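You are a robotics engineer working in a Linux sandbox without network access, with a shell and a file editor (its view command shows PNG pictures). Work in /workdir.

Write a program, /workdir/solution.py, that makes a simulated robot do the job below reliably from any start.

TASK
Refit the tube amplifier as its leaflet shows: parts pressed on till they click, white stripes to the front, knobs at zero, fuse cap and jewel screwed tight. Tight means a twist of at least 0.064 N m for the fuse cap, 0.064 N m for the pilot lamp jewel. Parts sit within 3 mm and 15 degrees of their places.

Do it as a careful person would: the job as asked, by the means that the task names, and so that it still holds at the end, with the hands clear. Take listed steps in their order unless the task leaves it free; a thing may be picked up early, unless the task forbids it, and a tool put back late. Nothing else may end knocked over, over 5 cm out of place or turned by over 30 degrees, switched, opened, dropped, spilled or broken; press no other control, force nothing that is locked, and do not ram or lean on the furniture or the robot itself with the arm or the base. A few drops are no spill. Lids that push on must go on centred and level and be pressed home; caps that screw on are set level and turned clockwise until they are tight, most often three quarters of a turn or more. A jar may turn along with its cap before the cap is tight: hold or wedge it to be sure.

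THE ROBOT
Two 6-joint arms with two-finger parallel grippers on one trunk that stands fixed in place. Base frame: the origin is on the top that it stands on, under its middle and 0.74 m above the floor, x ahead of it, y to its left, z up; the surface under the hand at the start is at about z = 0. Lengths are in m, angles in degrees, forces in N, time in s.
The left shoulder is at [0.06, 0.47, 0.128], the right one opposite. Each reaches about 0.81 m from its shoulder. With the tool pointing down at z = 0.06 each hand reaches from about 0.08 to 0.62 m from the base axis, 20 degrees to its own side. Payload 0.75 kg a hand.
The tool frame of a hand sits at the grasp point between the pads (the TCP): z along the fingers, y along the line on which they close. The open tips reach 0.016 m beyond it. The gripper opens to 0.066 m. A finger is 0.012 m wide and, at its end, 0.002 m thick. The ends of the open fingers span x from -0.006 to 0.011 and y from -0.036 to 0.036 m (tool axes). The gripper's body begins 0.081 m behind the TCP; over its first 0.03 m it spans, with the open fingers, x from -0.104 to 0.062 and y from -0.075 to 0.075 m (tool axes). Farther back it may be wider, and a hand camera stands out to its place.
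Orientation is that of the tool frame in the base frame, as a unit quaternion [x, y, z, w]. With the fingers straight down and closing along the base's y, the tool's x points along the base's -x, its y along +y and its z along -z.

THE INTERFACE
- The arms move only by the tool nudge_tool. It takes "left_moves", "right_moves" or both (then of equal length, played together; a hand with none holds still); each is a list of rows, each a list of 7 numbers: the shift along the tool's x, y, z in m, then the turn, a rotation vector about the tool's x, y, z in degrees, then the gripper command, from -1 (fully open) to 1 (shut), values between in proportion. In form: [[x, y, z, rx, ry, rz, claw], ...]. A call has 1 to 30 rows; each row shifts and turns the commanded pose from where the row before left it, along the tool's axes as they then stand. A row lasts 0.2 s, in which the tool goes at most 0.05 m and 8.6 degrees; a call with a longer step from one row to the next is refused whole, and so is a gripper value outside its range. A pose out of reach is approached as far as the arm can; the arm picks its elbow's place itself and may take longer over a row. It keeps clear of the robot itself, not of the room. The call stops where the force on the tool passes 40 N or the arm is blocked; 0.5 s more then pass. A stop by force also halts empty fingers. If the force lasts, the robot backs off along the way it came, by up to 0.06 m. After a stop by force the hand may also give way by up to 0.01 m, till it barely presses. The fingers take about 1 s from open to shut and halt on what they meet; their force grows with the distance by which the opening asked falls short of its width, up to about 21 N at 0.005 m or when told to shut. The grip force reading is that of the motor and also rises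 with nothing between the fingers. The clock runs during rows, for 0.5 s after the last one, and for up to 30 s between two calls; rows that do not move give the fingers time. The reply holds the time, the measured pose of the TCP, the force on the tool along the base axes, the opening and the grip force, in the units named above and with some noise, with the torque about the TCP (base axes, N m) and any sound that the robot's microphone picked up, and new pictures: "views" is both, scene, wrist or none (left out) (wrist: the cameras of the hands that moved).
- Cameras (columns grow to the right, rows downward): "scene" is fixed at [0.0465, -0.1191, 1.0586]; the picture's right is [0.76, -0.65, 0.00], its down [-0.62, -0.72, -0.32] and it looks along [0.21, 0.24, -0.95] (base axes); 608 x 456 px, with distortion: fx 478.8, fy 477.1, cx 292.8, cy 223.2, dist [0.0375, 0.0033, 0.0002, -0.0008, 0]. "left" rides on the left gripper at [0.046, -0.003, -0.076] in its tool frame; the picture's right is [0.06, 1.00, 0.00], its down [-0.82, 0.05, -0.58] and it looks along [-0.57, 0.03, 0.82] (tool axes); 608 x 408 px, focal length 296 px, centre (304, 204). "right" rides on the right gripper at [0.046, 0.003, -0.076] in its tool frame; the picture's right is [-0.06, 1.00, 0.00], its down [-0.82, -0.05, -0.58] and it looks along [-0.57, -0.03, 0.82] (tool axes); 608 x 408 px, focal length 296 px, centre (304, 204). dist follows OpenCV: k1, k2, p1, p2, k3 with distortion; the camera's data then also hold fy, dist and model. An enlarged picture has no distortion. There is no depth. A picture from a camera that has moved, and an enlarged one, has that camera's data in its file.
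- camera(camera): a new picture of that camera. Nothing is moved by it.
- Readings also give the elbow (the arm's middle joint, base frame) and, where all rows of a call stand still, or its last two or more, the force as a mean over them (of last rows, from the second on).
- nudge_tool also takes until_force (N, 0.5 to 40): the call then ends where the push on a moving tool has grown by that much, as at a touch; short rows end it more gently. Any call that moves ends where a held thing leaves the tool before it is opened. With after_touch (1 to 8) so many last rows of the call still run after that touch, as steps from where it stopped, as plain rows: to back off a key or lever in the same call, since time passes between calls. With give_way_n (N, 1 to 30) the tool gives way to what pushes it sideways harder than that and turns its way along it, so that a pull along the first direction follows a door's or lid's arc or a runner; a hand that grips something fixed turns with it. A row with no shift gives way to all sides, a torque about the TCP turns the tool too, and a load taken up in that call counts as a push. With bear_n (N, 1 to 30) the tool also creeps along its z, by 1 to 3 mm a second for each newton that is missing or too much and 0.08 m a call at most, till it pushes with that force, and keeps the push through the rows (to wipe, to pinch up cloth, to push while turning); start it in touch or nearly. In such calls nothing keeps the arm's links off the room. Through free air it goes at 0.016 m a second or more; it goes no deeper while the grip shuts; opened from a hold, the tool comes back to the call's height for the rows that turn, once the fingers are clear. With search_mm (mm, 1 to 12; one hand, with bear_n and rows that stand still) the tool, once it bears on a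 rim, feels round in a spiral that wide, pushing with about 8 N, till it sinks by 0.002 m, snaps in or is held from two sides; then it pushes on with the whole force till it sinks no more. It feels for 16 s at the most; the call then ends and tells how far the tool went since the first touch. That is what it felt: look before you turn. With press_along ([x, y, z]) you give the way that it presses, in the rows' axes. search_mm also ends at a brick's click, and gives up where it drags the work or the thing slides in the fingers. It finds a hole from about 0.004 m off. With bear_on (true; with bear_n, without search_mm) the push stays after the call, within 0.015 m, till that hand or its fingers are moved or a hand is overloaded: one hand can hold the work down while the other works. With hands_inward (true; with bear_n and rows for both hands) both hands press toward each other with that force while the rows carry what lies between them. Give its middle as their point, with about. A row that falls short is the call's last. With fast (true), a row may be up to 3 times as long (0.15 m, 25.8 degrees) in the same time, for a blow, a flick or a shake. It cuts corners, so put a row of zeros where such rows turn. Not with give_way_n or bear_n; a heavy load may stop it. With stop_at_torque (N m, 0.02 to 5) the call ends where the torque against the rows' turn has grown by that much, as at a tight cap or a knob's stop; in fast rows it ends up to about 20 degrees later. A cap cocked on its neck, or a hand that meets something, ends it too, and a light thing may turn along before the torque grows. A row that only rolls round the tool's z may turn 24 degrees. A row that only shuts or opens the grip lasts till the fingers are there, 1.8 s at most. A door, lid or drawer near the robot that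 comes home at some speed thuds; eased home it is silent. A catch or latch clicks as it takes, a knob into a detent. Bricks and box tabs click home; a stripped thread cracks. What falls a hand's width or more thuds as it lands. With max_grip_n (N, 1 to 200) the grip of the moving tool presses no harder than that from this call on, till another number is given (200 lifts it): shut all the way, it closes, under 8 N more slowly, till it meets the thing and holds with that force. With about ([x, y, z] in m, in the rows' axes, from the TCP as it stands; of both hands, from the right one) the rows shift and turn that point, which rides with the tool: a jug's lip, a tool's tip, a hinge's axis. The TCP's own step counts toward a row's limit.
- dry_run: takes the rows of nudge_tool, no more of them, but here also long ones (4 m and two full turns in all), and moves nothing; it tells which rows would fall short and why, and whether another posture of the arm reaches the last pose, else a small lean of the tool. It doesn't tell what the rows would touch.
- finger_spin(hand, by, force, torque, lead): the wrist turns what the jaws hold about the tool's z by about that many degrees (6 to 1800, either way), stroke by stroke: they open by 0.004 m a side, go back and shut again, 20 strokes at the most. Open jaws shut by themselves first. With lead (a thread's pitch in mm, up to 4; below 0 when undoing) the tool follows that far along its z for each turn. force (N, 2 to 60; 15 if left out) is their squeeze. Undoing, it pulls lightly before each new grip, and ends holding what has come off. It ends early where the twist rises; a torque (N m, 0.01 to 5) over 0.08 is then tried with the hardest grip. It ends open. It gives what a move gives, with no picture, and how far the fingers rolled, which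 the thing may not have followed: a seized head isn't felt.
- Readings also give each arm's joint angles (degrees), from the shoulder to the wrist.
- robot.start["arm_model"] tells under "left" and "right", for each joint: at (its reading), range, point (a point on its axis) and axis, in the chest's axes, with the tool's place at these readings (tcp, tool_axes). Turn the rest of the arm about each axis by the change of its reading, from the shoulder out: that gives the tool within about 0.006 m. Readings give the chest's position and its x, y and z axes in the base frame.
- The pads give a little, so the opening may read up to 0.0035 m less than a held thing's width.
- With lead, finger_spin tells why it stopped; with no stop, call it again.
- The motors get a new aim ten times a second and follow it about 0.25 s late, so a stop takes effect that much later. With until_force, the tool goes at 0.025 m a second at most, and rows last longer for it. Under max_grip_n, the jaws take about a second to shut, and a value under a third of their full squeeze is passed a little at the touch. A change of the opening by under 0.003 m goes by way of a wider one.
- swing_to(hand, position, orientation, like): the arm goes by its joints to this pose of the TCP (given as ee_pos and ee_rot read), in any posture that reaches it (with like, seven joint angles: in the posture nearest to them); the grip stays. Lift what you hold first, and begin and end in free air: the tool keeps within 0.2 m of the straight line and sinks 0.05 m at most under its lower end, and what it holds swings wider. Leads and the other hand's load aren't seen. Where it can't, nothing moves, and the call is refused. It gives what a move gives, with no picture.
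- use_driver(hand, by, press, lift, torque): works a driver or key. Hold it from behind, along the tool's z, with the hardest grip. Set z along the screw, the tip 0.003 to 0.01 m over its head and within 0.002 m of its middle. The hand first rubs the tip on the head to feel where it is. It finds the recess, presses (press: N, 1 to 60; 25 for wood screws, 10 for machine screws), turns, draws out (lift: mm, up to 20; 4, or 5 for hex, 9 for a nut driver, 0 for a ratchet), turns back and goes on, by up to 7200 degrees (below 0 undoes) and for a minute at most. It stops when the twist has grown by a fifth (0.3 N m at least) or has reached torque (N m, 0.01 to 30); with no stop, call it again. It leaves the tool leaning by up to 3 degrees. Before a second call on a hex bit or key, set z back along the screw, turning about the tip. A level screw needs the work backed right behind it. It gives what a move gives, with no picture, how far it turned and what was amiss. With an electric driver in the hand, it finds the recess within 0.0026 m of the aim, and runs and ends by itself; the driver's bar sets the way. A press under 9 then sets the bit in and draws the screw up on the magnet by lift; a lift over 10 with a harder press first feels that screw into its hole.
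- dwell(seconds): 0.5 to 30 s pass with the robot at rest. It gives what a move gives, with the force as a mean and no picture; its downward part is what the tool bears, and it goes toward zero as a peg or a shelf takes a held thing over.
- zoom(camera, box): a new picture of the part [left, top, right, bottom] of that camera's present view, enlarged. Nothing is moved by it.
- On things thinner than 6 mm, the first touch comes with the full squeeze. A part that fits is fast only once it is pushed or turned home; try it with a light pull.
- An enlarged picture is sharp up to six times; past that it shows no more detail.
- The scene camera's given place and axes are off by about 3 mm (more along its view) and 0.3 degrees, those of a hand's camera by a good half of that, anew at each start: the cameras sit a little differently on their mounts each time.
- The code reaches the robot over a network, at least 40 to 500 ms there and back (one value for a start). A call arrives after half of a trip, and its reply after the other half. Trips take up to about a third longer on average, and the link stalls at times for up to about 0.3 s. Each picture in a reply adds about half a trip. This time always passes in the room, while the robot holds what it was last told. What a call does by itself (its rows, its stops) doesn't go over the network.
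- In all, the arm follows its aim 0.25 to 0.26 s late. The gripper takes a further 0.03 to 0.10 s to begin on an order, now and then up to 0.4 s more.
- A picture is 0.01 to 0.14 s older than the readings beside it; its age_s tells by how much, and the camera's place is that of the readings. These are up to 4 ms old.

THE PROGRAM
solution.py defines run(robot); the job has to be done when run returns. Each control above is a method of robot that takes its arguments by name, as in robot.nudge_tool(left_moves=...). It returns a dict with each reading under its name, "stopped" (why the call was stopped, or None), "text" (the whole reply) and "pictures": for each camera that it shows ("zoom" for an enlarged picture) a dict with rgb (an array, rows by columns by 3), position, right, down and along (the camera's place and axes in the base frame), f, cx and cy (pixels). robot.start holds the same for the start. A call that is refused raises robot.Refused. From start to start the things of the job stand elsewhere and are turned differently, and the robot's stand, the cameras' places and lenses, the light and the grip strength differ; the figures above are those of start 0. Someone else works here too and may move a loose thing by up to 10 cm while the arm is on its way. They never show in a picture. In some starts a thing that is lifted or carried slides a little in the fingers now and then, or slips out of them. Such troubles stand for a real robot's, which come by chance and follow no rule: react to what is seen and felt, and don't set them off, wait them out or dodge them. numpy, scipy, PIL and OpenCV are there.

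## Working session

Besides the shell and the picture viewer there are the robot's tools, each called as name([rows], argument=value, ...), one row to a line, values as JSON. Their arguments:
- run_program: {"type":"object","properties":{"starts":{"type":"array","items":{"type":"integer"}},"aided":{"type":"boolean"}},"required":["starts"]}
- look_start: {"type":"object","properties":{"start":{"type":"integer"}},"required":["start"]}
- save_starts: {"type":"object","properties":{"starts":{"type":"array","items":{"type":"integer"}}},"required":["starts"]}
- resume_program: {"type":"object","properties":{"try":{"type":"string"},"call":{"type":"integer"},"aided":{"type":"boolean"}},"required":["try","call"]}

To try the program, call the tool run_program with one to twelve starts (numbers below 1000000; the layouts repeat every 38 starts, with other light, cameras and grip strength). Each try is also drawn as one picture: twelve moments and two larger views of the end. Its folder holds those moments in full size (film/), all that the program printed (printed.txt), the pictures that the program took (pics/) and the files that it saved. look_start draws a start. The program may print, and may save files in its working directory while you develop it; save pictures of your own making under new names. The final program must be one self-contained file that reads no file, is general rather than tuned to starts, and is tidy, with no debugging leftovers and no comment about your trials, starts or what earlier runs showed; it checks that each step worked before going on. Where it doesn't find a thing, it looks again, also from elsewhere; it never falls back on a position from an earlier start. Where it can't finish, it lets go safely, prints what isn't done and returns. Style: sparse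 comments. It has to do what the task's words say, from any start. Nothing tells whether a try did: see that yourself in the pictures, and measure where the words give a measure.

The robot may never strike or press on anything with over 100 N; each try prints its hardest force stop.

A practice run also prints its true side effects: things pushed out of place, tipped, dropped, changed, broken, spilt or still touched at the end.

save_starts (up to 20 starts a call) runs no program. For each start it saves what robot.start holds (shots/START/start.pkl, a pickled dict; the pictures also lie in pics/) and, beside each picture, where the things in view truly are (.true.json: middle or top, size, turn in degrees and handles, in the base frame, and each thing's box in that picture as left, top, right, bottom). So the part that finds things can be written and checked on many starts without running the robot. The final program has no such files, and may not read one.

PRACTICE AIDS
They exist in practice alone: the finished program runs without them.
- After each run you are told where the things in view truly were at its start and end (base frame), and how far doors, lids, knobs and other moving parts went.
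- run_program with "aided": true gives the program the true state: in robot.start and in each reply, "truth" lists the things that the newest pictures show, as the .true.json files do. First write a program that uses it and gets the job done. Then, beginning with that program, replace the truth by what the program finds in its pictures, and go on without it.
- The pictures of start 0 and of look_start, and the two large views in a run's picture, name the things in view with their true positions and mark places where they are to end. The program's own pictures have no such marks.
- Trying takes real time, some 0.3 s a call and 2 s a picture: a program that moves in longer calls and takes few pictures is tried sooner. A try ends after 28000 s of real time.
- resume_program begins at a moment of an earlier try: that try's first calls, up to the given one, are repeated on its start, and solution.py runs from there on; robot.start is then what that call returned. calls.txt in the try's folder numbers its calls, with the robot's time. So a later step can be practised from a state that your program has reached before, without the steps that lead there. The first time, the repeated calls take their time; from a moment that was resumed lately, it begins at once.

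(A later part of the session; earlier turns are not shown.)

```bash
cd /workdir && cat src/b_shape.py src/b_sight.py src/b_spot.py
```

```text
# ---------------------------------------------------------------- shapes of the parts

# Colours as logarithms of the ratio to the bench's red, green and blue.
TINTS = dict(bench=(0, 0, 0), glass=(-.1, -.06, .04), steel=(-.12, -.1, -.04), lid=(-.05, .2, .55), hole=(-1.5, -1.3, -1.),
             dot=(-.7, -.45, -.05), black=(-1.5, -1.4, -1.2), sheen=(-1.1, -.85, -.45), cream=(.25, .42, .55),
             shade=(-.15, -.05, 0), red=(0, -1.6, -1.1), brass=(-.1, -.3, -1.), gold=(0, -.05, -.6),
             brown=(-.75, -1.3, -1.5), mica=(-.2, 0, .25), chrome=(-.8, -.6, -.3), plate=(-1., -.85, -.55),
             label=(.05, .15, .25), neck=(-.55, -.8, -.75), dusk=(-.9, -.8, -.6), rack=(-.35, -.55, -.55), rim=(-.5, -.9, -.95), stem=(-1.1, -.95, -.7))


class Shape:
    """A solid of revolution, from profiles that run upward: radius and height (mm), tint of the face that ends there."""

    def __init__(self, *profiles):
        faces = [(a[0], a[1], b[0], b[1] + .01 * (a[1] == b[1]), b[2]) for p in profiles for a, b in zip(p, p[1:])]
        self.profiles = profiles
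        self.faces = np.array([f[:4] for f in faces], float)
        self.names = np.array([f[4] for f in faces] + ['bench'])
        self.tints = np.array([TINTS[n] for n in self.names], np.float32)
        self.rings = np.array([a[:2] for p in profiles for a in p if a[0] > .5 and p[-1][2] != 'plate'], float)
        self.height, self.radius = self.rings[:, 1].max() / 1000, self.rings[:, 0].max() / 1000
        self.cache = {}

    def cast(self, eye, rays):
        """The face that each ray shows (-1 for none) and the distance to the first opaque one."""
        r0, h0, r1, h1 = self.faces.T
        k, d = (r1 - r0) / (h1 - h0), rays[:, :, None]
        r = r0 + k * (eye[2] - h0)
        a = d[:, 0] ** 2 + d[:, 1] ** 2 - (k * d[:, 2]) ** 2
        b = eye[0] * d[:, 0] + eye[1] * d[:, 1] - r * k * d[:, 2]
        square = b * b - a * (eye[0] ** 2 + eye[1] ** 2 - r * r)
        t = (np.array([-1, 1])[:, None, None] * np.sqrt(np.abs(square)) - b) / a
        s = (eye[2] + t * d[:, 2] - h0) / (h1 - h0)
        t = np.where((square > 0) & (s >= 0) & (s <= 1), t, np.inf).min(0)
        ranked = t + 1e4 * (self.names[:-1] == 'glass')
        return np.where(np.isfinite(t.min(1)), ranked.argmin(1), -1), ranked.min(1)

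    def edges(self, eye, spacing):
        """Points on the edges seen from an eye at [x, 0, z]: places, normals, faces on either side."""
        key = (round(eye[0] * 500), round(eye[2] * 500), round(spacing * 1e4))
        if key not in self.cache:
            eye, spacing = np.array([2. * key[0] + .01, 0, 2 * key[1]]), key[2] / 10
            X, D = [], []
            for r, h in self.rings:
                n = max(8, int(6.3 * r / spacing))
                a = (np.arange(n) + .5) * 2 * np.pi / n
                X.append(np.c_[r * np.cos(a), r * np.sin(a), h + 0 * a])
                D.append(np.c_[-np.sin(a), np.cos(a), 0 * a])
            for (r0, h0, r1, h1), name in zip(self.faces, self.names):
                c = (r0 + (r1 - r0) / (h1 - h0) * (eye[2] - h0)) / eye[0]
                if abs(c) < 1 and name != 'plate':
                    n = max(1, int(np.hypot(r1 - r0, h1 - h0) * np.hypot(eye[0], 30) / norm(eye) / spacing))
                    for s in np.sqrt(1 - c * c) * np.array([-1, 1]):
                        a, b = np.array([r0 * c, r0 * s, h0]), np.array([r1 * c, r1 * s, h1])
                        X.append(a + (b - a) * ((np.arange(n) + .5) / n)[:, None])
                        D.append(np.tile(b - a, (n, 1)))
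            run = np.concatenate([np.full(len(x), i) for i, x in enumerate(X)])
            X, D = np.concatenate(X), np.concatenate(D)
            N = unit(np.cross(X - eye, D))
            (a, near), (b, far) = (self.cast(eye, unit(X + e * N - eye)) for e in (-.03, .03))
            depth = norm(X - eye, axis=1)
            seen = (np.minimum(near, far) > depth - 2) & (self.names[a] != self.names[b])
            self.cache[key] = X[seen] / 1000, N[seen], a[seen], b[seen], run[seen]
        return self.cache[key]


PEG = [(0, 0), (4, 0, 'black'), (4, 14, 'black')]
SHAPES = dict(
    power=Shape(PEG + [(16.15, 14, 'brown'), (16.15, 33.3, 'brown'), (14.7, 33.3, 'rim'), (0, 33.3, 'neck')],
                [(7, 42), (7, 79.5, 'plate')], [(0, 80.5), (12.05, 80.5, 'mica')],
                [(11.5, 89.4), (8.3, 95.5, 'chrome'), (0, 98, 'chrome')],
                [(14.7, 33.3), (14.7, 91.5, 'glass'), (12.2, 96.7, 'glass'), (6, 100, 'glass'), (0, 101, 'glass')]),
    rectifier=Shape(PEG + [(16.15, 14, 'black'), (16.15, 33, 'black'), (14.5, 33, 'sheen'), (0, 33, 'dusk')],
                    [(6, 42), (6, 70, 'plate')], [(0, 71), (12.05, 71, 'mica')],
                    [(11.5, 80), (8.4, 86, 'chrome'), (0, 88.5, 'chrome')],
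                    [(14.5, 33), (19, 54, 'glass'), (14.3, 73, 'glass'), (13, 85, 'glass'), (7, 91, 'glass'), (0, 92, 'glass')]),
    capacitor=Shape(PEG + [(16, 14, 'black'), (16, 22, 'black'), (17.4, 22, 'steel'), (17.4, 74.5, 'steel'),
                           (15.9, 76, 'steel'), (6, 76, 'lid'), (0, 76, 'dot')]),
    preamp=Shape([(0, 16), (9.65, 16, 'mica')], [(6.5, 18), (6.5, 34.4, 'plate')], [(0, 35.4), (9.65, 35.4, 'mica')],
                 [(9.45, 42.2), (7, 47.7, 'chrome'), (0, 50.5, 'chrome')],
                 [(9.7, 7), (10.9, 9, 'glass'), (10.9, 45.5, 'glass'), (7, 51, 'glass'), (1.3, 53, 'glass'), (1.1, 57, 'glass')]),
    shield=Shape([(14.05, 0), (14.05, 63.3, 'steel'), (4.95, 63.3, 'lid'), (0, 63.3, 'hole')]),
    bulb=Shape([(4, 0), (4.55, .8, 'brass'), (4.55, 10, 'brass'), (1.25, 10, 'gold'), (.6, 18.3, 'stem'), (0, 18.3, 'stem')],
               [(6.2, 10), (6.2, 23, 'glass'), (4, 26.6, 'glass'), (0, 28, 'glass')]),
    fuse=Shape([(3.2, 0), (3.2, 6, 'steel'), (0, 6, 'dot')], [(3.2, 26), (3.2, 31.5, 'steel'), (2.65, 32, 'steel'), (0, 32, 'lid')],
               [(2.85, 6), (2.85, 26, 'glass')]),
    jewel=Shape([(11.6, 0), (11.6, 4, 'steel'), (11.9, 15.8, 'steel'), (10.4, 15.8, 'mica'), (10.4, 22.4, 'red'),
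                 (7.6, 27.6, 'red'), (3.8, 29.6, 'red'), (0, 30, 'red')]),
    cap=Shape([(11.2, 0), (11.2, 8.8, 'black'), (11.75, 8.8, 'black'), (11.75, 27.5, 'black'), (0, 27.5, 'sheen')]),
    knob=Shape([(11.3, 0), (11.3, 2.3, 'shade'), (10.3, 2.3, 'shade'), (10.25, 19.1, 'shade'), (0, 19.1, 'cream')]))
RACKED = dict(fuse=Shape([(0, 16), (3.7, 16, 'hole')], *SHAPES['fuse'].profiles[1:]),
              preamp=Shape([(0, 7), (7, 7, 'dusk')], *SHAPES['preamp'].profiles))


def facing(P, view):
    eye = apply(inv(P), view.T[:3, 3])
    return P @ pose(rz(np.arctan2(eye[1], eye[0]))), np.array([norm(eye[:2]), 0, eye[2]])


def agreement(seen, expected, blind):
    """How well colour steps across edges bear out the expected ones; blind edges may step either way."""
    size = np.sqrt((seen * seen).sum(-1))
    return np.where(blind, size, (seen * unit(expected + 1e-6)).sum(-1)) / (size + .18) - .35 * blind


class Outline:
    """The edges that a part at a pose should show in a view."""

    def __init__(self, view, shape, P, width, ground, lowest):
        F, eye = facing(P, view)
        X, N, a, b, _ = shape.edges(eye, min(1.5 * width, shape.radius / 3.5))
        self.view, self.X = view, apply(F, X)
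        self.U = view.project(self.X)
        self.normal = unit(view.project(self.X + 1e-4 * N @ F[:3, :3].T) - self.U)
        self.scale = view.K[0, 0] / norm(self.X.mean(0) - view.T[:3, 3])
        self.width = max(width * self.scale, 1.)
        clear = np.isin(shape.names, ('bench', 'glass'))
        tints = shape.tints + np.float32(TINTS[ground or 'bench']) * (clear | (shape.names == 'steel'))[:, None]
        self.expected = tints[b] - tints[a]
        strength = norm(self.expected, axis=1)
        self.blind = (strength < .3) | ((clear[a] | clear[b]) & (ground is None))
        self.weight = np.where(clear[a] & clear[b], .2, np.clip(strength, .4, 1)) * view.shows(self.U) * (X[:, 2] >= lowest)

    def motion(self, P, axes):
        """Pixels that each point moves for each of these twists about the pose."""
        arm = self.X - P[:3, 3]
        return np.stack([(self.view.project(self.X + 1e-4 * (np.cross(a[:3], arm) + a[3:])) - self.U) / 1e-4 for a in axes], -1)

    def score(self, shifts):
        U, n = self.U + shifts, self.normal * self.width
        seen = self.view.sample(U + n, .6 * self.width) - self.view.sample(U - n, .6 * self.width)
        return agreement(seen, self.expected, self.blind) @ self.weight


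def fit(views, shape, P, axes, ground=None, lowest=0., finest=.0003):
    """Move a pose along these twists (each as long as its doubt) until the part's edges meet the pictures'."""
    axes, x = np.array(axes, float), np.zeros(len(axes))
    widths = [w for w in (.0024, .0012, .0006, .0003) if finest <= w <= max(shape.radius / 3.5, .0006)]
    for level, width in enumerate(widths + widths[-1:]):
        Q = shifted(P, x @ axes)
        outlines = [Outline(v, shape, Q, width, ground, lowest) for v in views]
        total = sum(o.weight.sum() for o in outlines)
        if total < 3:
            return P, 0.
        moves = [o.motion(Q, axes) for o in outlines]
        J = np.concatenate([np.einsum('nik,ni->nk', m, o.normal) * np.sqrt(o.weight / total)[:, None] / o.width
                            for m, o in zip(moves, outlines)])
        values, basis = np.linalg.eigh(J.T @ J)
        step = np.minimum((.2 if level == len(widths) else .5) / np.sqrt(np.abs(values) + 1e-9), .6)
        reach = np.ceil(1.6 / step).astype(int) if level == 0 else np.full(len(x), 3 if len(x) < 4 else 2)
        grid = np.stack(np.meshgrid(*[np.arange(-n, n + 1) * s for n, s in zip(reach, step)]), -1).reshape(-1, len(x)) @ basis.T
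        grid = grid[norm(grid + x, axis=1) < (1.7 if level == 0 else 2.5)]
        score = np.concatenate([sum(o.score(np.einsum('nik,mk->mni', m, g)) for m, o in zip(moves, outlines))
                                for g in np.array_split(grid, len(grid) // 2000 + 1)]) / total
        rank = score - .012 * ((grid + x) ** 2).sum(1)
        near = np.exp((rank - rank.max()) / (.008 if level == len(widths) else 1e-6))
        x = x + near @ grid / near.sum()
    return shifted(P, x @ axes), float(score[rank.argmax()])


MARKS = dict(power=[((16.2, 17), (16.2, 31), 3, 1)], rectifier=[((16.2, 17), (16.2, 31), 3, 1)],
             capacitor=[((7.5, 76), (14.5, 76), 3, 0), ((17.5, 30), (17.5, 68), 3, 0)], knob=[((3.5, 19.1), (9, 19.1), 1.6, -1)])


def find_mark(views, kind, P):
    """The angle of the stripe or pointer in the part's frame, and how clear that is."""
    angles, total = np.arange(360) * np.pi / 180, np.zeros(360)
    out = np.c_[np.cos(angles), np.sin(angles), 0 * angles]
    side = np.cross(UP, out)
    for view in views:
        eye = apply(inv(P), view.T[:3, 3])
        for low, high, width, polarity in MARKS[kind]:
            r, h = np.linspace(low, high, 9).T / 1000
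            X = r[:, None, None] * out + h[:, None, None] * UP
            blur = .25e-3 * width * view.K[0, 0] / norm(eye - X.mean((0, 1)))
            U = [view.project(apply(P, X + k * width / 1000 * side)) for k in (-1.1, 0, 1.1)]
            left, middle, right = (view.sample(u, blur) for u in U)
            if polarity:
                ridge = np.minimum(polarity * (middle - left).mean(-1), polarity * (middle - right).mean(-1))
            else:
                ridge = np.sqrt(np.maximum(((middle - left) * (middle - right)).mean(-1), 0)) * 2
            ridge = np.percentile(np.clip(ridge, 0, None) * view.shows(U[1]), 35, axis=0)
            if low[0] == high[0]:
                ridge *= np.clip((unit(eye[:2] - r[0] * out[:, :2]) * out[:, :2]).sum(1) * 5 - (.5 if polarity else 2), 0, 1)
            total += ridge
    best = total.argmax()
    off = wrap(angles - angles[best])
    near = np.abs(off) < rad(14)
    weight = near * np.maximum(total - total[best] / 2, 1e-9)
    return angles[best] + weight @ off / weight.sum(), total[best] - total[np.abs(off) > rad(25)].max()


# ---------------------------------------------------------------- searching the bench

CELL, PLAN = .0015, (500, 760)
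TO_BENCH = np.array([[0, -CELL, .75], [-CELL, 0, .64], [0, 0, 1]])
CELLS = np.stack(np.meshgrid(.75 - CELL * np.arange(PLAN[0]), .64 - CELL * np.arange(PLAN[1]), indexing='ij'), -1).astype(np.float32)
# Seen from above: height (mm) of a part's rings, their radii and how the colour inside differs from that outside.
RINGS = dict(knob=(19, [(10.3, (.25, .42, .55))]), cap=(27, [(11.7, (-1.1, -.85, -.45))]),
             shield=(63.3, [(14, (-.5, 0, .7)), (5, (-1, -1, -1))]), capacitor=(77, [(17, (-.5, 0, .7)), (6, (-1, -1, -1))]))
# Height (mm), radius and colour of the parts that show as a patch.
PATCHES = dict(bulb=(7, 4.5, 'brass'), jewel=(22, 8, 'red'), cap=(20, 9, 'black'))
# Ranges of brightness, warmth and greenness against the bench's.
HUES = np.array([[1 / 3, 1 / 3, 1 / 3], [1, 0, -1], [-.6, 1, -.4]])
COLOURS = dict(bench=[(-.9, .5), (-.13, .17), (-.03, .03)], rack=[(-1., .1), (-.15, .25), (-.12, -.033)],
               brass=[(-1.5, .6), (-.1, 2), (.035, .3)], red=[(-2, .5), (.1, 3), (-2, -.2)],
               black=[(-4, -.6), (-.8, 0), (-.1, .1)], paper=[(-.45, 1), (-.7, -.2), (-.07, .05)])


def cell_of(points):
    return (np.array([.64, .75]) - np.asarray(points)[..., 1::-1]) / CELL


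def paint(plan, points, value):
    """Fill the hull of these points."""
    return cv2.fillConvexPoly(plan, cv2.convexHull(np.int32(np.round(cell_of(points) * 8))), value, shift=3)


def from_above(view, image, height, scale=1, nearest=False):
    """The picture as it falls on a level plane."""
    H = view.K @ inv(view.T)[:3] @ np.array([[1, 0, 0], [0, 1, 0], [0, 0, height], [0, 0, 1]]) @ TO_BENCH
    return cv2.warpPerspective(image, np.diag([1 / scale, 1 / scale, 1]) @ H, PLAN[::-1],
                               flags=cv2.WARP_INVERSE_MAP | (cv2.INTER_NEAREST if nearest else cv2.INTER_LINEAR))


def sharpness(view, height):
    """How well a view shows each cell of a level plane, from 0 to 1."""
    eye = view.T[:3, 3].astype(np.float32)
    square = ((CELLS - eye[:2]) ** 2).sum(-1) + (eye[2] - height) ** 2
    pixel = square / (eye[2] - height) / view.K[0, 0]
    ahead = (CELLS - eye[:2]) @ view.T[:2, 2] + (height - eye[2]) * view.T[2, 2] > 0
    shown = cv2.erode(from_above(view, view.open, height, 4, True), np.ones((9, 9)))
    for block in view.blocks:
        if block[:, 2].max() > height:
            rays = np.c_[block[:, :2], np.maximum(block[:, 2], height)] - eye
            paint(shown, eye + rays * (height - eye[2]) / rays[:, 2:], 0)
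    return (shown * ahead / (1 + (pixel / .0014) ** 2)).astype(np.float32)


def ring_kernel(radius):
    n = int(radius / CELL) + 3
    y, x = np.mgrid[-n:n + 1, -n:n + 1].astype(np.float32)
    r = np.hypot(x, y) + 1e-6
    w = np.exp(-.5 * ((r - radius / CELL) / .7) ** 2)
    return -x / r * w / w.sum(), -y / r * w / w.sum()


def ring_map(views, height, rings):
    total, weights = np.zeros(PLAN, np.float32), np.full(PLAN, .4, np.float32)
    for view in views:
        weight, response = sharpness(view, height / 1000), 0
        for radius, colour in rings:
            flat = from_above(view, cv2.transform(view.layer(0), unit(np.array([colour], float))), height / 1000)
            gx, gy = cv2.Sobel(flat, -1, 1, 0), cv2.Sobel(flat, -1, 0, 1)
            size = cv2.magnitude(gx, gy) + .3
            kx, ky = ring_kernel(radius / 1000)
            response = response + (cv2.filter2D(gx / size, -1, kx) + cv2.filter2D(gy / size, -1, ky)) / len(rings)
        total += weight * cv2.dilate(np.maximum(response, 0), np.ones((3, 3))) ** 2
        weights += weight
    return np.sqrt(cv2.GaussianBlur(total / weights, (0, 0), .8).clip(0))


def peaks(score, count, apart=.015):
    score, found = score.copy(), []
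    for _ in range(count):
        _, best, _, (j, i) = cv2.minMaxLoc(score)
        found.append((best, CELLS[i, j].astype(float)))
        cv2.circle(score, (j, i), int(apart / CELL), -1, -1)
    return found


def bench_hue(views):
    hues = np.concatenate([cv2.transform(v.layer(0)[::8, ::8], HUES).reshape(-1, 3) for v in views])
    return np.median(hues[(hues[:, 1] > .28) & (hues[:, 1] < .7) & (np.abs(hues[:, 2] - .015) < .04)], axis=0)


def coloured(view, name):
    low, high = np.array(COLOURS[name]).T + view.wood
    return cv2.inRange(cv2.transform(view.layer(0), HUES), low, high)


def colour_map(views, name, height):
    """The share of the views that show this colour in each cell of a level plane."""
    total, weights = np.zeros(PLAN, np.float32), np.full(PLAN, .1, np.float32)
    for view in views:
        weight = sharpness(view, height)
        total += weight * from_above(view, coloured(view, name), height) / 255
        weights += weight
    return total / weights


def bare_bench(views, heights):
    """For each height, the cells through which some view shows the bench."""
    bare = np.zeros((len(heights), *PLAN), bool)
    for view in views:
        wood = cv2.morphologyEx(coloured(view, 'bench'), cv2.MORPH_CLOSE, np.ones((2, 2)))
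        wood = cv2.erode(cv2.morphologyEx(wood, cv2.MORPH_OPEN, np.ones((9, 9))), np.ones((3, 3)))
        for k, height in enumerate(heights):
            bare[k] |= (from_above(view, wood, height) > 200) & (sharpness(view, height) > .1)
    return bare


def mean_within(image, outer, inner=0):
    n = int(outer / CELL) + 1
    r = np.hypot(*np.mgrid[-n:n + 1, -n:n + 1]) * CELL
    kernel = ((r <= outer) & (r >= inner)).astype(np.float32)
    return cv2.filter2D(image.astype(np.float32), -1, kernel / kernel.sum())


def patch_map(views, height, radius, colour):
    share, radius = colour_map(views, colour, height / 1000), radius / 1000
    return mean_within(share, radius) - 2 * mean_within(share, 2 * radius + .012, 2 * radius + .004)


RACK = np.array([.108, .08, .02])
RACK_HOLES = dict(power=[(.081, .0533, .006), (.027, -.0533, .006)], rectifier=[(.081, -.0533, .006)],
                  preamp=[(.027, 0, .013), (-.027, .0533, .013), (-.027, -.0533, .013)], fuse=[(-.081, -.0533, .004)])


def find_rack(views):
    """The rack's pose and the share of it that was seen."""
    share, best = colour_map(views, 'rack', RACK[2]), (-1, None)
    offsets = np.stack(np.mgrid[-100:101, -100:101], -1) * -CELL
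    for step, count in ((4, 12), (.5, 5)):
        middle = 0 if best[1] is None else np.arctan2(best[1][1, 0], best[1][0, 0])
        for yaw in middle + rad(step) * np.arange(-count, count + 1):
            outside = (np.abs(offsets @ rz(yaw)[:2, :2]) - RACK[:2]).max(-1)
            kernel = np.clip(-outside / CELL, -1, 1) * (np.abs(outside) < .014)
            _, score, _, (j, i) = cv2.minMaxLoc(cv2.filter2D(share, -1, (kernel / kernel.clip(0).sum()).astype(np.float32)))
            if score > best[0]:
                best = score, pose(rz(yaw), [*CELLS[i, j], 0])
    return best[::-1]


def best_views(views, point, count):
    def clear(view):
        way = view.T[:3, 3] - point
        for block in view.blocks:
            X = point + way * np.linspace(.01, .5, 40)[:, None]
            hull = cv2.convexHull(np.float32(block[:, :2]))
            if any(cv2.pointPolygonTest(hull, x[:2], False) > 0 for x in X[X[:, 2] < block[:, 2].max()]):
                return False
        return view.shows(view.project(point + .012 * np.r_[np.eye(3), -np.eye(3)])).all()

    return sorted(filter(clear, views), key=lambda v: norm(v.T[:3, 3] - point) ** 2 / v.T[2, 3] / v.K[0, 0])[:count]
```

```bash
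cd /workdir && cat src/c_arm.py src/d_cell.py src/z_dev.py
```

```text
# ---------------------------------------------------------------- the arms

# Unknowns of an arm: joint offsets, turn and shift of its camera, sag of the joints under weight.
SPREAD = np.r_[.015, .015, .02, .03, .03, .04, [.003] * 3, [.002] * 3, 1e-6, .002, .004, .004, .006, 1e-6]
GIVE = rad([.5, .112, .17, 1., .55, 2.4])
SLACK, LOADED_SLACK = rad([.15, .18, .33, .12, .17, .19]), rad([0, .095, 0, 0, 0, 0])


class Arm:
    def __init__(self, robot, side):
        self.robot, self.side, self.sign = robot, side, 1 if side == 'right' else -1
        self.errors = np.zeros(len(SPREAD))
        self.claw, self.bias = -1., np.zeros(6)
        self.read(robot.start)
        self.aim = chain(self.sign, self.q - self.droop(self.q))[0]
        self.mount = inv(self.reading) @ reported(robot.start['pictures'][side])

    def read(self, reply):
        get = lambda key: np.array(reply[f'{self.side}_{key}'])
        self.reply, self.width, self.force = reply, float(get('width')), get('wrist_force')
        told, T = rad(np.delete(get('joint angles'), 2)), pose(Rot.from_quat(get('ee_rot')).as_matrix(), get('ee_pos'))

        def misfit(q):
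            F, elbow = chain(self.sign, q)[:2]
            return np.r_[(q - told) / .0005, gap(F, T) / np.repeat([.0006, .0001], 3), (elbow - get('elbow')) / .0002]

        r, J = jacobian(misfit, told)
        self.q = told - np.linalg.lstsq(J, r, rcond=None)[0]
        self.reading = chain(self.sign, self.q)[0]

    def tool(self, q=None, errors=None):
        """True tool pose at these joint readings."""
        q, e = self.q if q is None else q, self.errors if errors is None else errors
        return chain(self.sign, q + e[:6] + e[12:] * weight_torque(self.sign, q))[0]

    def eye(self, errors=None):
        return shifted(self.mount, (self.errors if errors is None else errors)[6:12])

    def joints(self, T, margin=rad(3)):
        """Joint readings that give this true tool pose, or None."""
        q = solve(self.sign, T, -rad(8))
        if q is not None:
            q = q - self.errors[:6] - self.errors[12:] * weight_torque(self.sign, q)
            if (q > LIMITS[0] + margin).all() and (q < LIMITS[1] - margin).all() and q[2] > rad(17):
                return q

    def nearest(self, T, q):
        for _ in range(3):
            r, J = jacobian(lambda x: gap(chain(self.sign, x)[0], T), q)
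            q = q - np.linalg.solve(J.T @ J + 1e-7 * np.eye(6), J.T @ r)
        return q

    def view(self, pic):
        q = self.nearest(reported(pic) @ inv(self.mount), self.q)
        view = View(pic, self.tool(q) @ self.eye(), q)
        for side in (-1, 1):
            view.cover(apply(self.tool(q), finger(self.width + .001, side)))
        return view

    def look(self):
        return self.view(self.robot.camera(camera=self.side)['pictures'][self.side])

    def zoom(self, points, margin=.1):
        return self.view(enlarge(self.robot, self.side, self.tool() @ self.eye(), points, margin))

    def vantage(self, target, yaw, height=.33):
        """Joint readings from which the camera has this point in the part of its picture that the fingers leave free."""
        ray = rz(yaw) @ [np.sin(rad(13)), 0, -np.cos(rad(13))]
        eye = target + ray * (height - target[2]) / ray[2]
        for _ in range(50):
            R = swing(ray, unit(target - eye)) @ downward(yaw)
            T = pose(R, eye - R @ self.mount[:3, 3])
            q = self.joints(T, rad(8))
            if q is not None and T[0, 3] < .52:
                return q
            eye[:2] += .01 * unit(shoulder(self.sign)[:2] + [.2, .1 * self.sign] - eye[:2])

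    def send(self, aims, **options):
        """Run through these aims (poses as the motors read them), a row each."""
        for i in range(0, len(aims), 30):
            rows, last = [], self.aim
            for T in aims[i:i + 30]:
                D = inv(last) @ T
                rows.append([*map(float, D[:3, 3]), *map(float, deg(rotvec(D[:3, :3]))), float(self.claw)])
                last = T
            self.aim = last
            self.read(self.robot.nudge_tool(**{self.side + '_moves': rows}, **options))
            if self.reply['stopped']:
                self.aim = self.reading
                return False
        return True

    def droop(self, q):
        return weight_torque(self.sign, q) * GIVE

    def slack(self, q):
        return SLACK + LOADED_SLACK * np.abs(weight_torque(self.sign, q))

    def between(self, a, b, step):
        """Poses from joint angles a to b, a row apart."""
        d = gap(chain(self.sign, b)[0], chain(self.sign, a)[0])
        n = int(max(norm(d[3:]) / step, np.abs(b - a).max() / rad(8))) + 1
        while True:
            leg = [chain(self.sign, a + (b - a) * k / n)[0] for k in range(n + 1)]
            steps = np.array([gap(y, x) for x, y in zip(leg, leg[1:])])
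            if norm(steps[:, 3:], axis=1).max() < .048 and norm(steps[:, :3], axis=1).max() < rad(8.4):
                return leg[1:]
            n += 1

    def follow(self, path, step=.035, rest=0, free=True, push=0., **options):
        """Move through these joint readings, leading each joint by its friction."""
        aims, last, aimed = [], self.q, self.nearest(self.aim, self.q)
        start, lead, run = self.q, aimed - self.q + self.droop(self.q) - self.bias, np.zeros(6)
        for q in path:
            d = q - last
            going = np.abs(d) > rad(.02)
            run = np.where(going, np.where(d * run > 0, run + d, d), run)
            turned = np.where(going, np.sign(d) * self.slack(q), lead)
            if (np.abs(turned - lead) > self.slack(q)).any():
                aimed, before = aimed + (turned - lead) * .8, aimed
                aims += self.between(before, aimed, .035)
            lead, last, before = turned, q, aimed
            aimed = q + lead + self.bias - self.droop(q)
            aims += self.between(before, aimed, step)
        if push:
            J = jacobian(lambda x: chain(self.sign, x)[0][2, 3:], last)[1][0]
            aims += self.between(aimed, aimed - GIVE * J * push, .003)
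        done = self.send(aims + aims[-1:] * rest, **options)
        if done and free:
            slid = (np.abs(run) > rad(.15)) & (np.abs(self.q - start) > rad(.08)) | (run != 0) & (np.abs(run) < rad(1))
            self.bias = self.bias + np.where(slid, .3, 0) * (last - self.q)
            offset = aimed - self.q + self.droop(self.q)
            self.bias = np.clip(self.bias, offset - 1.5 * self.slack(last), offset + 1.5 * self.slack(last))
        return done

    def line(self, T, step=.01, start=None, **options):
        """Move the tool straight to this true pose."""
        start = self.tool() if start is None else start
        d = gap(T, start)
        n = int(max(norm(d[3:]) / .02, norm(d[:3]) / rad(8))) + 1
        return self.follow([self.joints(shifted(start, d * k / n), -rad(2)) for k in range(1, n + 1)], step, **options)

    def settle(self, T, tip, within):
        """Bring a point of the tool over its place in this pose; what is left is taken up in the wrist."""
        goal = apply(T, tip)
        for _ in range(7):
            miss, J = jacobian(lambda x: apply(self.tool(x), tip) - goal, self.q)
            if norm(miss[:2]) < within and abs(miss[2]) < .003:
                return True
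            if norm(miss[:2]) > .003 or abs(miss[2]) > .003 or norm(gap(self.tool(), T)[:2]) > rad(1.2):
                self.line(T, .003, rest=1)
            else:
                d = -np.linalg.lstsq(J[:2, 3:5], miss[:2], rcond=None)[0]
                d *= np.abs(d) * norm(J[:2, 3:5], axis=0) > .6 * within
                self.follow([self.q + np.r_[0, 0, 0, d, 0]], .003, rest=1)
        return False

    def grip(self, opening, **options):
        self.claw = float(np.clip(1 - 2 * opening / .066, -1, 1))
        self.send([self.aim], **options)


class Cell:
    """Both arms and the chassis, fitted to the pictures of its print."""

    def __init__(self, robot):
        self.robot, self.print = robot, Print()
        self.arms = [Arm(robot, 'left'), Arm(robot, 'right')]
        self.chassis, self.sightings = None, []

    def sight(self, arm, view, rough=False):
        guesses = self.print.search(view) if self.chassis is None else [self.chassis]
        if rough and self.chassis is not None:
            guesses = guesses + self.print.search(view)
        for C in guesses:
            found = self.print.locate(view, inv(C) @ view.T, rough)
            if found:
                T, cov, _ = found
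                whiten = np.linalg.cholesky(inv(4 * cov + np.diag(np.repeat([.001, .0003], 3) ** 2))).T
                self.sightings.append((arm, view.q, T, whiten))
                if self.chassis is None:
                    C = view.T @ inv(T)
                    self.chassis = pose(rz(np.arctan2(C[1, 0], C[0, 0])), [*C[:2, 3], DECK])
                return T

    def calibrate(self):
        spread = np.r_[1, 1, 1, SPREAD, SPREAD]
        C = self.chassis
        x = np.r_[C[:2, 3], np.arctan2(C[1, 0], C[0, 0]), self.arms[0].errors, self.arms[1].errors]
        n = len(SPREAD)
        for _ in range(3):
            A, b = np.diag(spread ** -2), x / spread ** 2
            for arm, q, T, whiten in self.sightings:
                k = np.r_[0:3, 3 + n * self.arms.index(arm) + np.arange(n)]
                r, J = jacobian(lambda y: whiten @ gap(
                    inv(pose(rz(y[2]), [*y[:2], DECK])) @ arm.tool(q, y[3:]) @ arm.eye(y[3:]), T), x[k])
                w = 1 / (1 + r @ r / 25) if _ else 1
                A[np.ix_(k, k)] += w * J.T @ J
                b[k] += w * J.T @ r
            x = x - np.linalg.solve(A, b)
        self.chassis = pose(rz(x[2]), [*x[:2], DECK])
        self.arms[0].errors, self.arms[1].errors = x[3:3 + n], x[3 + n:]
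        self.cov = inv(A)

    def parked(self, arm):
        return rad([10, -30, 110, 0, 85, 10])

    def learn(self):
        for arm in self.arms:
            arm.follow([self.parked(arm)])
        for arm in self.arms:
            s = -arm.sign
            for i, (yaw, pitch, dist, slant, x, y) in enumerate([(0, 10, .3, 25, 0, 0), (-60, 20, .24, 25, 0, .04), (-100, -5, .24, 20, -.03, .06),
                                                   (-50, -20, .22, 5, -.03, .06), (20, 25, .24, 40, -.02, .04), (-30, 45, .26, 60, -.02, .02),
                                                   (-70, 5, .19, 15, -.04, .09), (10, -5, .19, 10, -.05, .09)]):
                C = pose(p=[.35, .03, DECK]) if self.chassis is None else self.chassis
                target = apply(C, [x, s * y, 0])
                R = downward(rad(yaw * s), rad(pitch))
                eye = target - dist * rz(rad(yaw * s)) @ [np.sin(rad(slant)), 0, -np.cos(rad(slant))]
                p = eye - R @ arm.mount[:3, 3]
                p[2] = max(p[2], .17)
                for k in range(30):
                    q = arm.joints(pose(R, p))
                    if q is not None:
                        break
                    p[:2] += .01 * unit(shoulder(arm.sign)[:2] - p[:2])
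                else:
                    continue
                arm.follow([q], rest=4)
                T = self.sight(arm, arm.look(), True)
                if T is not None:
                    self.calibrate()
            arm.follow([self.parked(arm)])


import pickle, sys, os, time
np.set_printoptions(precision=2, suppress=True, linewidth=200)
LOGF = None
def log(*a):
    global LOGF
    if LOGF is None: LOGF = open('dev.txt', 'w')
    print(*a, file=LOGF, flush=True)
def keep(name, view, **k):
    cv2.imwrite(name + '.png', view.rgb[..., ::-1].astype(np.uint8))
    pickle.dump(dict(K=view.K, T=view.T, q=view.q, **k), open(name + '.pkl', 'wb'))
def save_cell(c, name='cell.pkl'):
    pickle.dump((c.chassis, [(a.errors, a.mount, a.aim, a.claw, a.bias) for a in c.arms], [(c.arms.index(s[0]),) + s[1:] for s in c.sightings]), open(name, 'wb'))
```

```bash
cd /workdir && cat src/e_bench.py src/f_plan.py
```

```text
# ---------------------------------------------------------------- what stands where

Kind = namedtuple('Kind', 'hold depth width rim seat places spin')
PREAMPS = [(-2.05, 10.17), (-57, 10.15), (-112, 10.17)]
# Height of the hold and its depth beyond the TCP, width there, heights of the socket's rim and of the seated foot.
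KINDS = dict(
    power=Kind(.072, .007, .0294, .0157, .0025, [(-52, -55.8), (-112, -55.8)], 180),
    rectifier=Kind(.054, .005, .038, .0157, .0025, [(7.95, -55.8)], 180),
    capacitor=Kind(.053, .007, .0348, .0157, .0025, [(115.77, 12.12), (57.9, 12.15)], 180),
    preamp=Kind(.036, .007, .0218, .0167, .0024, PREAMPS, None),
    shield=Kind(.045, .007, .0281, .0595, .002, PREAMPS, None),
    bulb=Kind(.020, .0105, .0124, .010, 0, [(82.85, 68.1)], None),
    fuse=Kind(.028, .0115, .0064, .020, .001, [(124.8, 68.1)], None),
    jewel=Kind(.012, .010, .0236, .028, .004, [(82.85, 68.1)], None),
    cap=Kind(.018, .008, .0235, .033, .0115, [(124.8, 68.1)], None),
    knob=Kind(.012, .008, .0206, .0147, .004, [(u + .2, 66.1) for u in DIALS], 135))
SOCKETS = dict(power=(.018, .0157), rectifier=(.018, .0157), capacitor=(.018, .0157), preamp=(.013, .0167),
               bulb=(.0105, .010), fuse=(.011, .02), knob=(.004, .0147))
BLOCKS = [corners(on_deck(-148, -93, -56), on_deck(148, 93, 0)), corners(on_deck(58, -88, 0), on_deck(140, -26, 64))]
CIRCLE = np.c_[np.cos(np.arange(20) * np.pi / 10), np.sin(np.arange(20) * np.pi / 10), np.zeros(20)]
SLIDE = np.c_[np.zeros((3, 3)), np.eye(3)]
MARGINS, DREAD = np.array([0, .0015, .003, .0045, .006, .009, .0135, .021]), np.array([30, 15, 8, 4, 2, 1, .5, .2])


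class Part:
    """Its pose has z along its axis from the foot; mark is the angle of its stripe or pointer in that frame."""

    def __init__(self, kind, P, score=1.):
        self.kind, self.pose, self.score, self.mark = kind, P, score, None
        self.shape, self.spec = SHAPES[kind], KINDS[kind]
        self.place, self.hole, self.clear = None, None, 0.

    @property
    def lying(self):
        return self.pose[2, 2] < .7

    @property
    def middle(self):
        return apply(self.pose, UP * self.shape.height / 2)

    def hull(self, margin=0.):
        ring = CIRCLE * (self.shape.radius + margin)
        return np.r_[ring - UP * margin, ring + UP * (self.shape.height + margin)]


class Relief:
    """Heights over the bench, grown by several margins."""

    def __init__(self, heights):
        self.layers = np.stack([cv2.dilate(heights, cv2.getStructuringElement(cv2.MORPH_ELLIPSE, (2 * round(m / CELL) + 1,) * 2))
                                + np.float32(m / 3) for m in MARGINS], -1)

    def under(self, points):
        j, i = np.rint(cell_of(points)).astype(int).T
        return self.layers[i.clip(0, PLAN[0] - 1), j.clip(0, PLAN[1] - 1)]

    def danger(self, points):
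        depth = (self.under(points) - points[:, 2:]).max(0)
        return DREAD @ np.clip(depth / .002, 0, 1) + 1000 * max(depth[0], 0)


def raise_to(plan, points):
    np.maximum(plan, paint(np.zeros_like(plan), points, float(points[:, 2].max())), out=plan)


class Bench:
    """The rack, the parts and whatever else stands about."""

    def __init__(self):
        self.chassis, self.rack, self.parts = None, None, []
        self.clutter = np.zeros(PLAN, np.float32)

    def seat(self, kind, k):
        spec = KINDS[kind]
        return self.chassis @ pose(rz(rad(spec.spin or 0)), on_deck(*spec.places[k], 1000 * spec.seat))

    def blocks(self):
        return [apply(self.chassis, b) for b in BLOCKS]

    def rack_block(self, margin=0.):
        return apply(self.rack, corners([-RACK[0] - margin, -RACK[1] - margin, 0], RACK + [margin, margin, 0]))

    def relief(self, *skipped):
        plan = self.clutter.copy()
        for block in self.blocks() + [self.rack_block(), CIRCLE * .045 + UP]:
            raise_to(plan, block)
        for kind, (radius, height) in SOCKETS.items():
            for u, v in KINDS[kind].places:
                raise_to(plan, apply(self.chassis, on_deck(u, v, 1000 * height) + radius * CIRCLE))
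        for part in self.parts:
            if part not in skipped and part.pose is not None:
                raise_to(plan, apply(part.pose, part.hull()))
        return Relief(plan)

    def loose(self, kind):
        return [p for p in self.parts if p.kind == kind and p.place is None]

    def map_clutter(self, views):
        heights = np.arange(0, .125, .015)
        bare = bare_bench(views, heights)
        plan = np.where(bare.any(0), heights[bare.argmax(0)], .125).astype(np.float32)
        plan = cv2.dilate(plan * cv2.morphologyEx(np.uint8(plan > 0), cv2.MORPH_OPEN, np.ones((4, 4))), np.ones((7, 7)))
        paint(plan, apply(self.chassis, corners(on_deck(-170, -120), on_deck(170, 115))), 0)
        paint(plan, self.rack_block(.02), 0)
        boards = self.boards(views, bare[0])
        self.clutter = np.where(cv2.dilate(boards, np.ones((19, 21))) > 0, boards, plan)
        return bare[0]

    @staticmethod
    def boards(views, bare):
        """Heights of the leaflets, which lean back from a pale edge that has no bench behind it."""
        x, y, heights = CELLS[..., 0], CELLS[0, :, 1], np.zeros(PLAN, np.float32)
        paper = cv2.morphologyEx(np.uint8(colour_map(views, 'paper', .003) > .5), cv2.MORPH_OPEN, np.ones((3, 5))) > 0
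        edge = np.where(paper & ~bare & (x > .49) & (x < .66), x, 1).min(0)
        runs, count = label(median_filter(bare[(x[:, 0] > .59) & (x[:, 0] < .62)].mean(0), 21) < .5)
        for k in range(1, count + 1):
            run = runs == k
            if (edge[run] < 1).sum() < 25:
                continue
            slopes = np.linspace(-.12, .12, 49)[:, None]
            feet = edge[run] - slopes * y[run]
            votes = (np.abs(feet[:, ::4, None] - feet[:, None]) < .002).sum(-1) * (edge[run][::4] < 1)
            i, j = np.unravel_index(votes.argmax(), votes.shape)
            depth, along = x - slopes[i] * y - feet[i, 4 * j], y + slopes[i] * x
            foot = along[(np.abs(depth - .012) < .003) & ~bare & binary_dilation(run, iterations=14)]
            heights = np.maximum(heights, np.clip(2.9 * (depth + .003), 0, .3) * (along > foot.min() - .002) * (along < foot.max() + .002))
        return heights.astype(np.float32)

    def verify(self, views, kind, P, axes):
        """The part as the best views show it near this pose."""
        shown = best_views(views, apply(P, UP * SHAPES[kind].height * .7), 5)
        fits = sorted((fit([v], SHAPES[kind], P, axes, 'bench', finest=.0006) for v in shown), key=lambda f: -f[1])[:3]
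        if not fits:
            return Part(kind, P, 0.)
        return Part(kind, shifted(P, np.mean([gap(Q, P) for Q, _ in fits], 0)), np.mean([s for _, s in fits]))

    def find_standing(self, views, kind, count, bare):
        free = np.ones(PLAN, np.float32)
        paint(free, self.blocks()[0], 0)
        for part in self.parts:
            paint(free, apply(part.pose, part.hull(.002)), 0)
        if kind != 'capacitor':
            free *= paint(np.clip(1.6 * mean_within(bare, .03, .02), 0, 1), self.rack_block(), 0)
        if kind in RINGS:
            free *= ring_map(views, *RINGS[kind])
        if kind in PATCHES:
            free *= patch_map(views, *PATCHES[kind]).clip(0)
        found = []
        for strength, spot in peaks(free, count + 2):
            racked = (np.abs(apply(inv(self.rack), [*spot, 0])) < RACK).all()
            part = self.verify(views, kind, pose(p=[*spot, .006 * racked]), .003 * SLIDE[:2])
            part.hole = .02 if racked else None
            part.score += .3 * strength - .15
            found.append(part)
        return sorted(found, key=lambda p: -p.score)[:count]

    def take_stock(self, views):
        for view in views:
            view.blocks = self.blocks()
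        self.rack, _ = find_rack(views)
        bare = self.map_clutter(views)
        self.parts = [p for p in self.parts if p.place is not None]
        for kind, holes in RACK_HOLES.items():
            for hole in holes:
                self.parts.append(Part(kind, self.rack @ pose(p=hole)))
                self.parts[-1].hole = RACK[2]
        for kind in ('capacitor', 'shield', 'knob', 'jewel', 'cap', 'bulb'):
            found = self.find_standing(views, kind, len(KINDS[kind].places), bare)
            self.parts += [p for p in found if p.score > .35]
        count, labels, stats, middles = cv2.connectedComponentsWithStats(np.uint8(self.clutter > 0))
        for k in range(1, count):
            if stats[k, 4] < 900 and min(norm(cell_of(p.middle) - middles[k]) for p in self.parts) < .042 / CELL:
                self.clutter[labels == k] = 0
        for part in self.parts:
            paint(self.clutter, apply(part.pose, part.hull(.008)), 0)
            if part.kind in MARKS:
                part.mark, part.clear = find_mark(best_views(views, part.middle, 14), part.kind, part.pose)


# ---------------------------------------------------------------- choosing how to hold a part

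PITCHES, SPINS = rad([0, 8, -8, 16, -16, 24, -24, 32, -32, 40, -40, 48, -48, 56, 64]), rad(np.arange(0, 360, 10))
SCREWED = ('jewel', 'cap')
# The cost of standing a part on the bench on the way, and of fitting it with the hand leaning by 10 degrees.
DETOUR = dict(power=25, rectifier=25, capacitor=12, preamp=20, fuse=20, bulb=14, shield=4, jewel=4, cap=4, knob=3)
LEANING = dict(jewel=1e3, cap=1e3, knob=2, shield=1.5)
PRINTED = np.array([on_deck(u, v) for _, u, v, _ in WORDS] + [on_deck(u + d, 66 + e) for u in DIALS for d, e in ((-12, 6), (12, 6), (0, -13))])
Move = namedtuple('Move', 'cost part arm spin pitch goal place')


def hold(spec, spin, pitch):
    """The tool's pose in the frame of a held part."""
    return pose(downward(spin, pitch), UP * spec.hold) @ pose(p=[-.002, 0, -spec.depth])


def strain(q):
    return (max(0, rad(36) - q[2]) / rad(12)) ** 2 + (q[3] / rad(45)) ** 2 + (max(0, abs(q[5]) - rad(150)) / rad(10)) ** 2 \
        + (max(0, q[4] - rad(115)) / rad(5)) ** 2


def hold_costs(arm, relief, spec, P, opening, rise, chassis=None):
    """The cost of each pitch and spin of the hand on a part at this pose."""
    table, points = np.full((len(PITCHES), len(SPINS)), np.inf), hand_points(round(opening, 3))
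    if norm(P[:2, 3] - shoulder(arm.sign)[:2]) > .76:
        return table
    for i, pitch in enumerate(PITCHES):
        for j, spin in enumerate(SPINS):
            T = P @ hold(spec, spin, pitch)
            q = arm.joints(T) if abs(T[2, 1]) < .08 or P[2, 2] > .7 else None
            if q is None or arm.joints(moved(T, UP * rise)) is None:
                continue
            table[i, j] = strain(q) + relief.danger(apply(T, points))
            if chassis is not None:
                seen = apply(inv(moved(T, UP * (rise + .015)) @ arm.mount) @ chassis, PRINTED)
                u, v = (seen[:, :2] / np.maximum(seen[:, 2:], 1e-3)).T
                table[i, j] += .5 * max(0, 5 - ((np.abs(u) < .95) & (v < -.2) & (v > -.65)).sum())
    return table


def plan(bench, arms, parts, k):
    """The cheapest way to bring one of these parts to its place k, or first to a spot on the bench."""
    kind, spec, shape = parts[0].kind, parts[0].spec, parts[0].shape
    seat, opening, free = bench.seat(kind, k), spec.width + .012, spec.spin is None
    inside = [p for p in bench.parts if p.place == k and KINDS[p.kind].places == spec.places]
    around = bench.relief(*inside)
    lean = LEANING.get(kind, .8) * (PITCHES[:, None] / rad(10)) ** 2
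    fitting = [hold_costs(arm, around, spec, seat, spec.width + .008, spec.rim - spec.seat + .014, bench.chassis) + lean for arm in arms]

    def join(a, b, free):
        """The cheapest hold for both tables: cost, pitch and the spin in each."""
        if free:
            i = (a.min(1) + b.min(1)).argmin()
            return a[i].min() + b[i].min(), PITCHES[i], SPINS[a[i].argmin()], SPINS[b[i].argmin()]
        i, j = np.unravel_index((a + b).argmin(), a.shape)
        return (a + b)[i, j], PITCHES[i], SPINS[j], SPINS[j]

    moves, stops, slant = [], None, .1 * (PITCHES[:, None] / rad(10)) ** 2
    for part in parts:
        relief, mark = bench.relief(part), part.mark or 0.
        rise = .02 + (max(part.hole - part.pose[2, 3], 0) if part.hole else 0) + max(shape.height - spec.hold, 0)
        steps = round(mark / SPINS[1])
        rest = mark - steps * SPINS[1]
        taking = [hold_costs(arm, relief, spec, part.pose @ pose(rz(0 if part.lying else rest)), opening, rise) + slant for arm in arms]
        rest *= not part.lying
        for arm, a, b in zip(arms, taking, fitting):
            cost, pitch, spin, other = join(a, np.roll(b, steps * (not free), 1), free)
            moves.append(Move(cost, part, arm, spin + rest, pitch, seat @ pose(rz(other - spin - rest if free else -mark)), k))
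        if min(m.cost for m in moves) < DETOUR[kind] + 1:
            continue
        if stops is None:
            stops = []
            for P in spare_spots(bench):
                tables = [hold_costs(arm, around, spec, P, opening, .03 + shape.height - spec.hold) + slant for arm in arms]
                stops.append((P, tables, [min((np.roll(a, -j, 1) + b).min() for a, b in zip(tables, fitting)) for j in range(len(SPINS))]))
        for P, tables, onward in stops:
            for arm, a, b in zip(arms, taking, tables):
                for j, later in enumerate(onward):
                    cost, pitch, spin, _ = join(a, np.roll(b, steps - j, 1), False)
                    moves.append(Move(cost + later + DETOUR[kind], part, arm, spin + rest, pitch, P @ pose(rz(SPINS[j] - mark)), None))
    return min(moves, key=lambda m: m.cost)


def spare_spots(bench):
    """Clear spots on the bench: one for both arms and one near each."""
    layers = bench.relief().layers
    room = np.minimum(cv2.distanceTransform(np.uint8(layers[..., 0] < .002), cv2.DIST_L2, 5) * CELL, .065)
    spots = []
    for middle in ([.16, 0], [.18, .15], [.18, -.15]):
        _, _, _, (j, i) = cv2.minMaxLoc(room - .15 * norm(CELLS - middle, axis=-1))
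        spots.append(pose(p=[*CELLS[i, j], 0]))
    return spots
```

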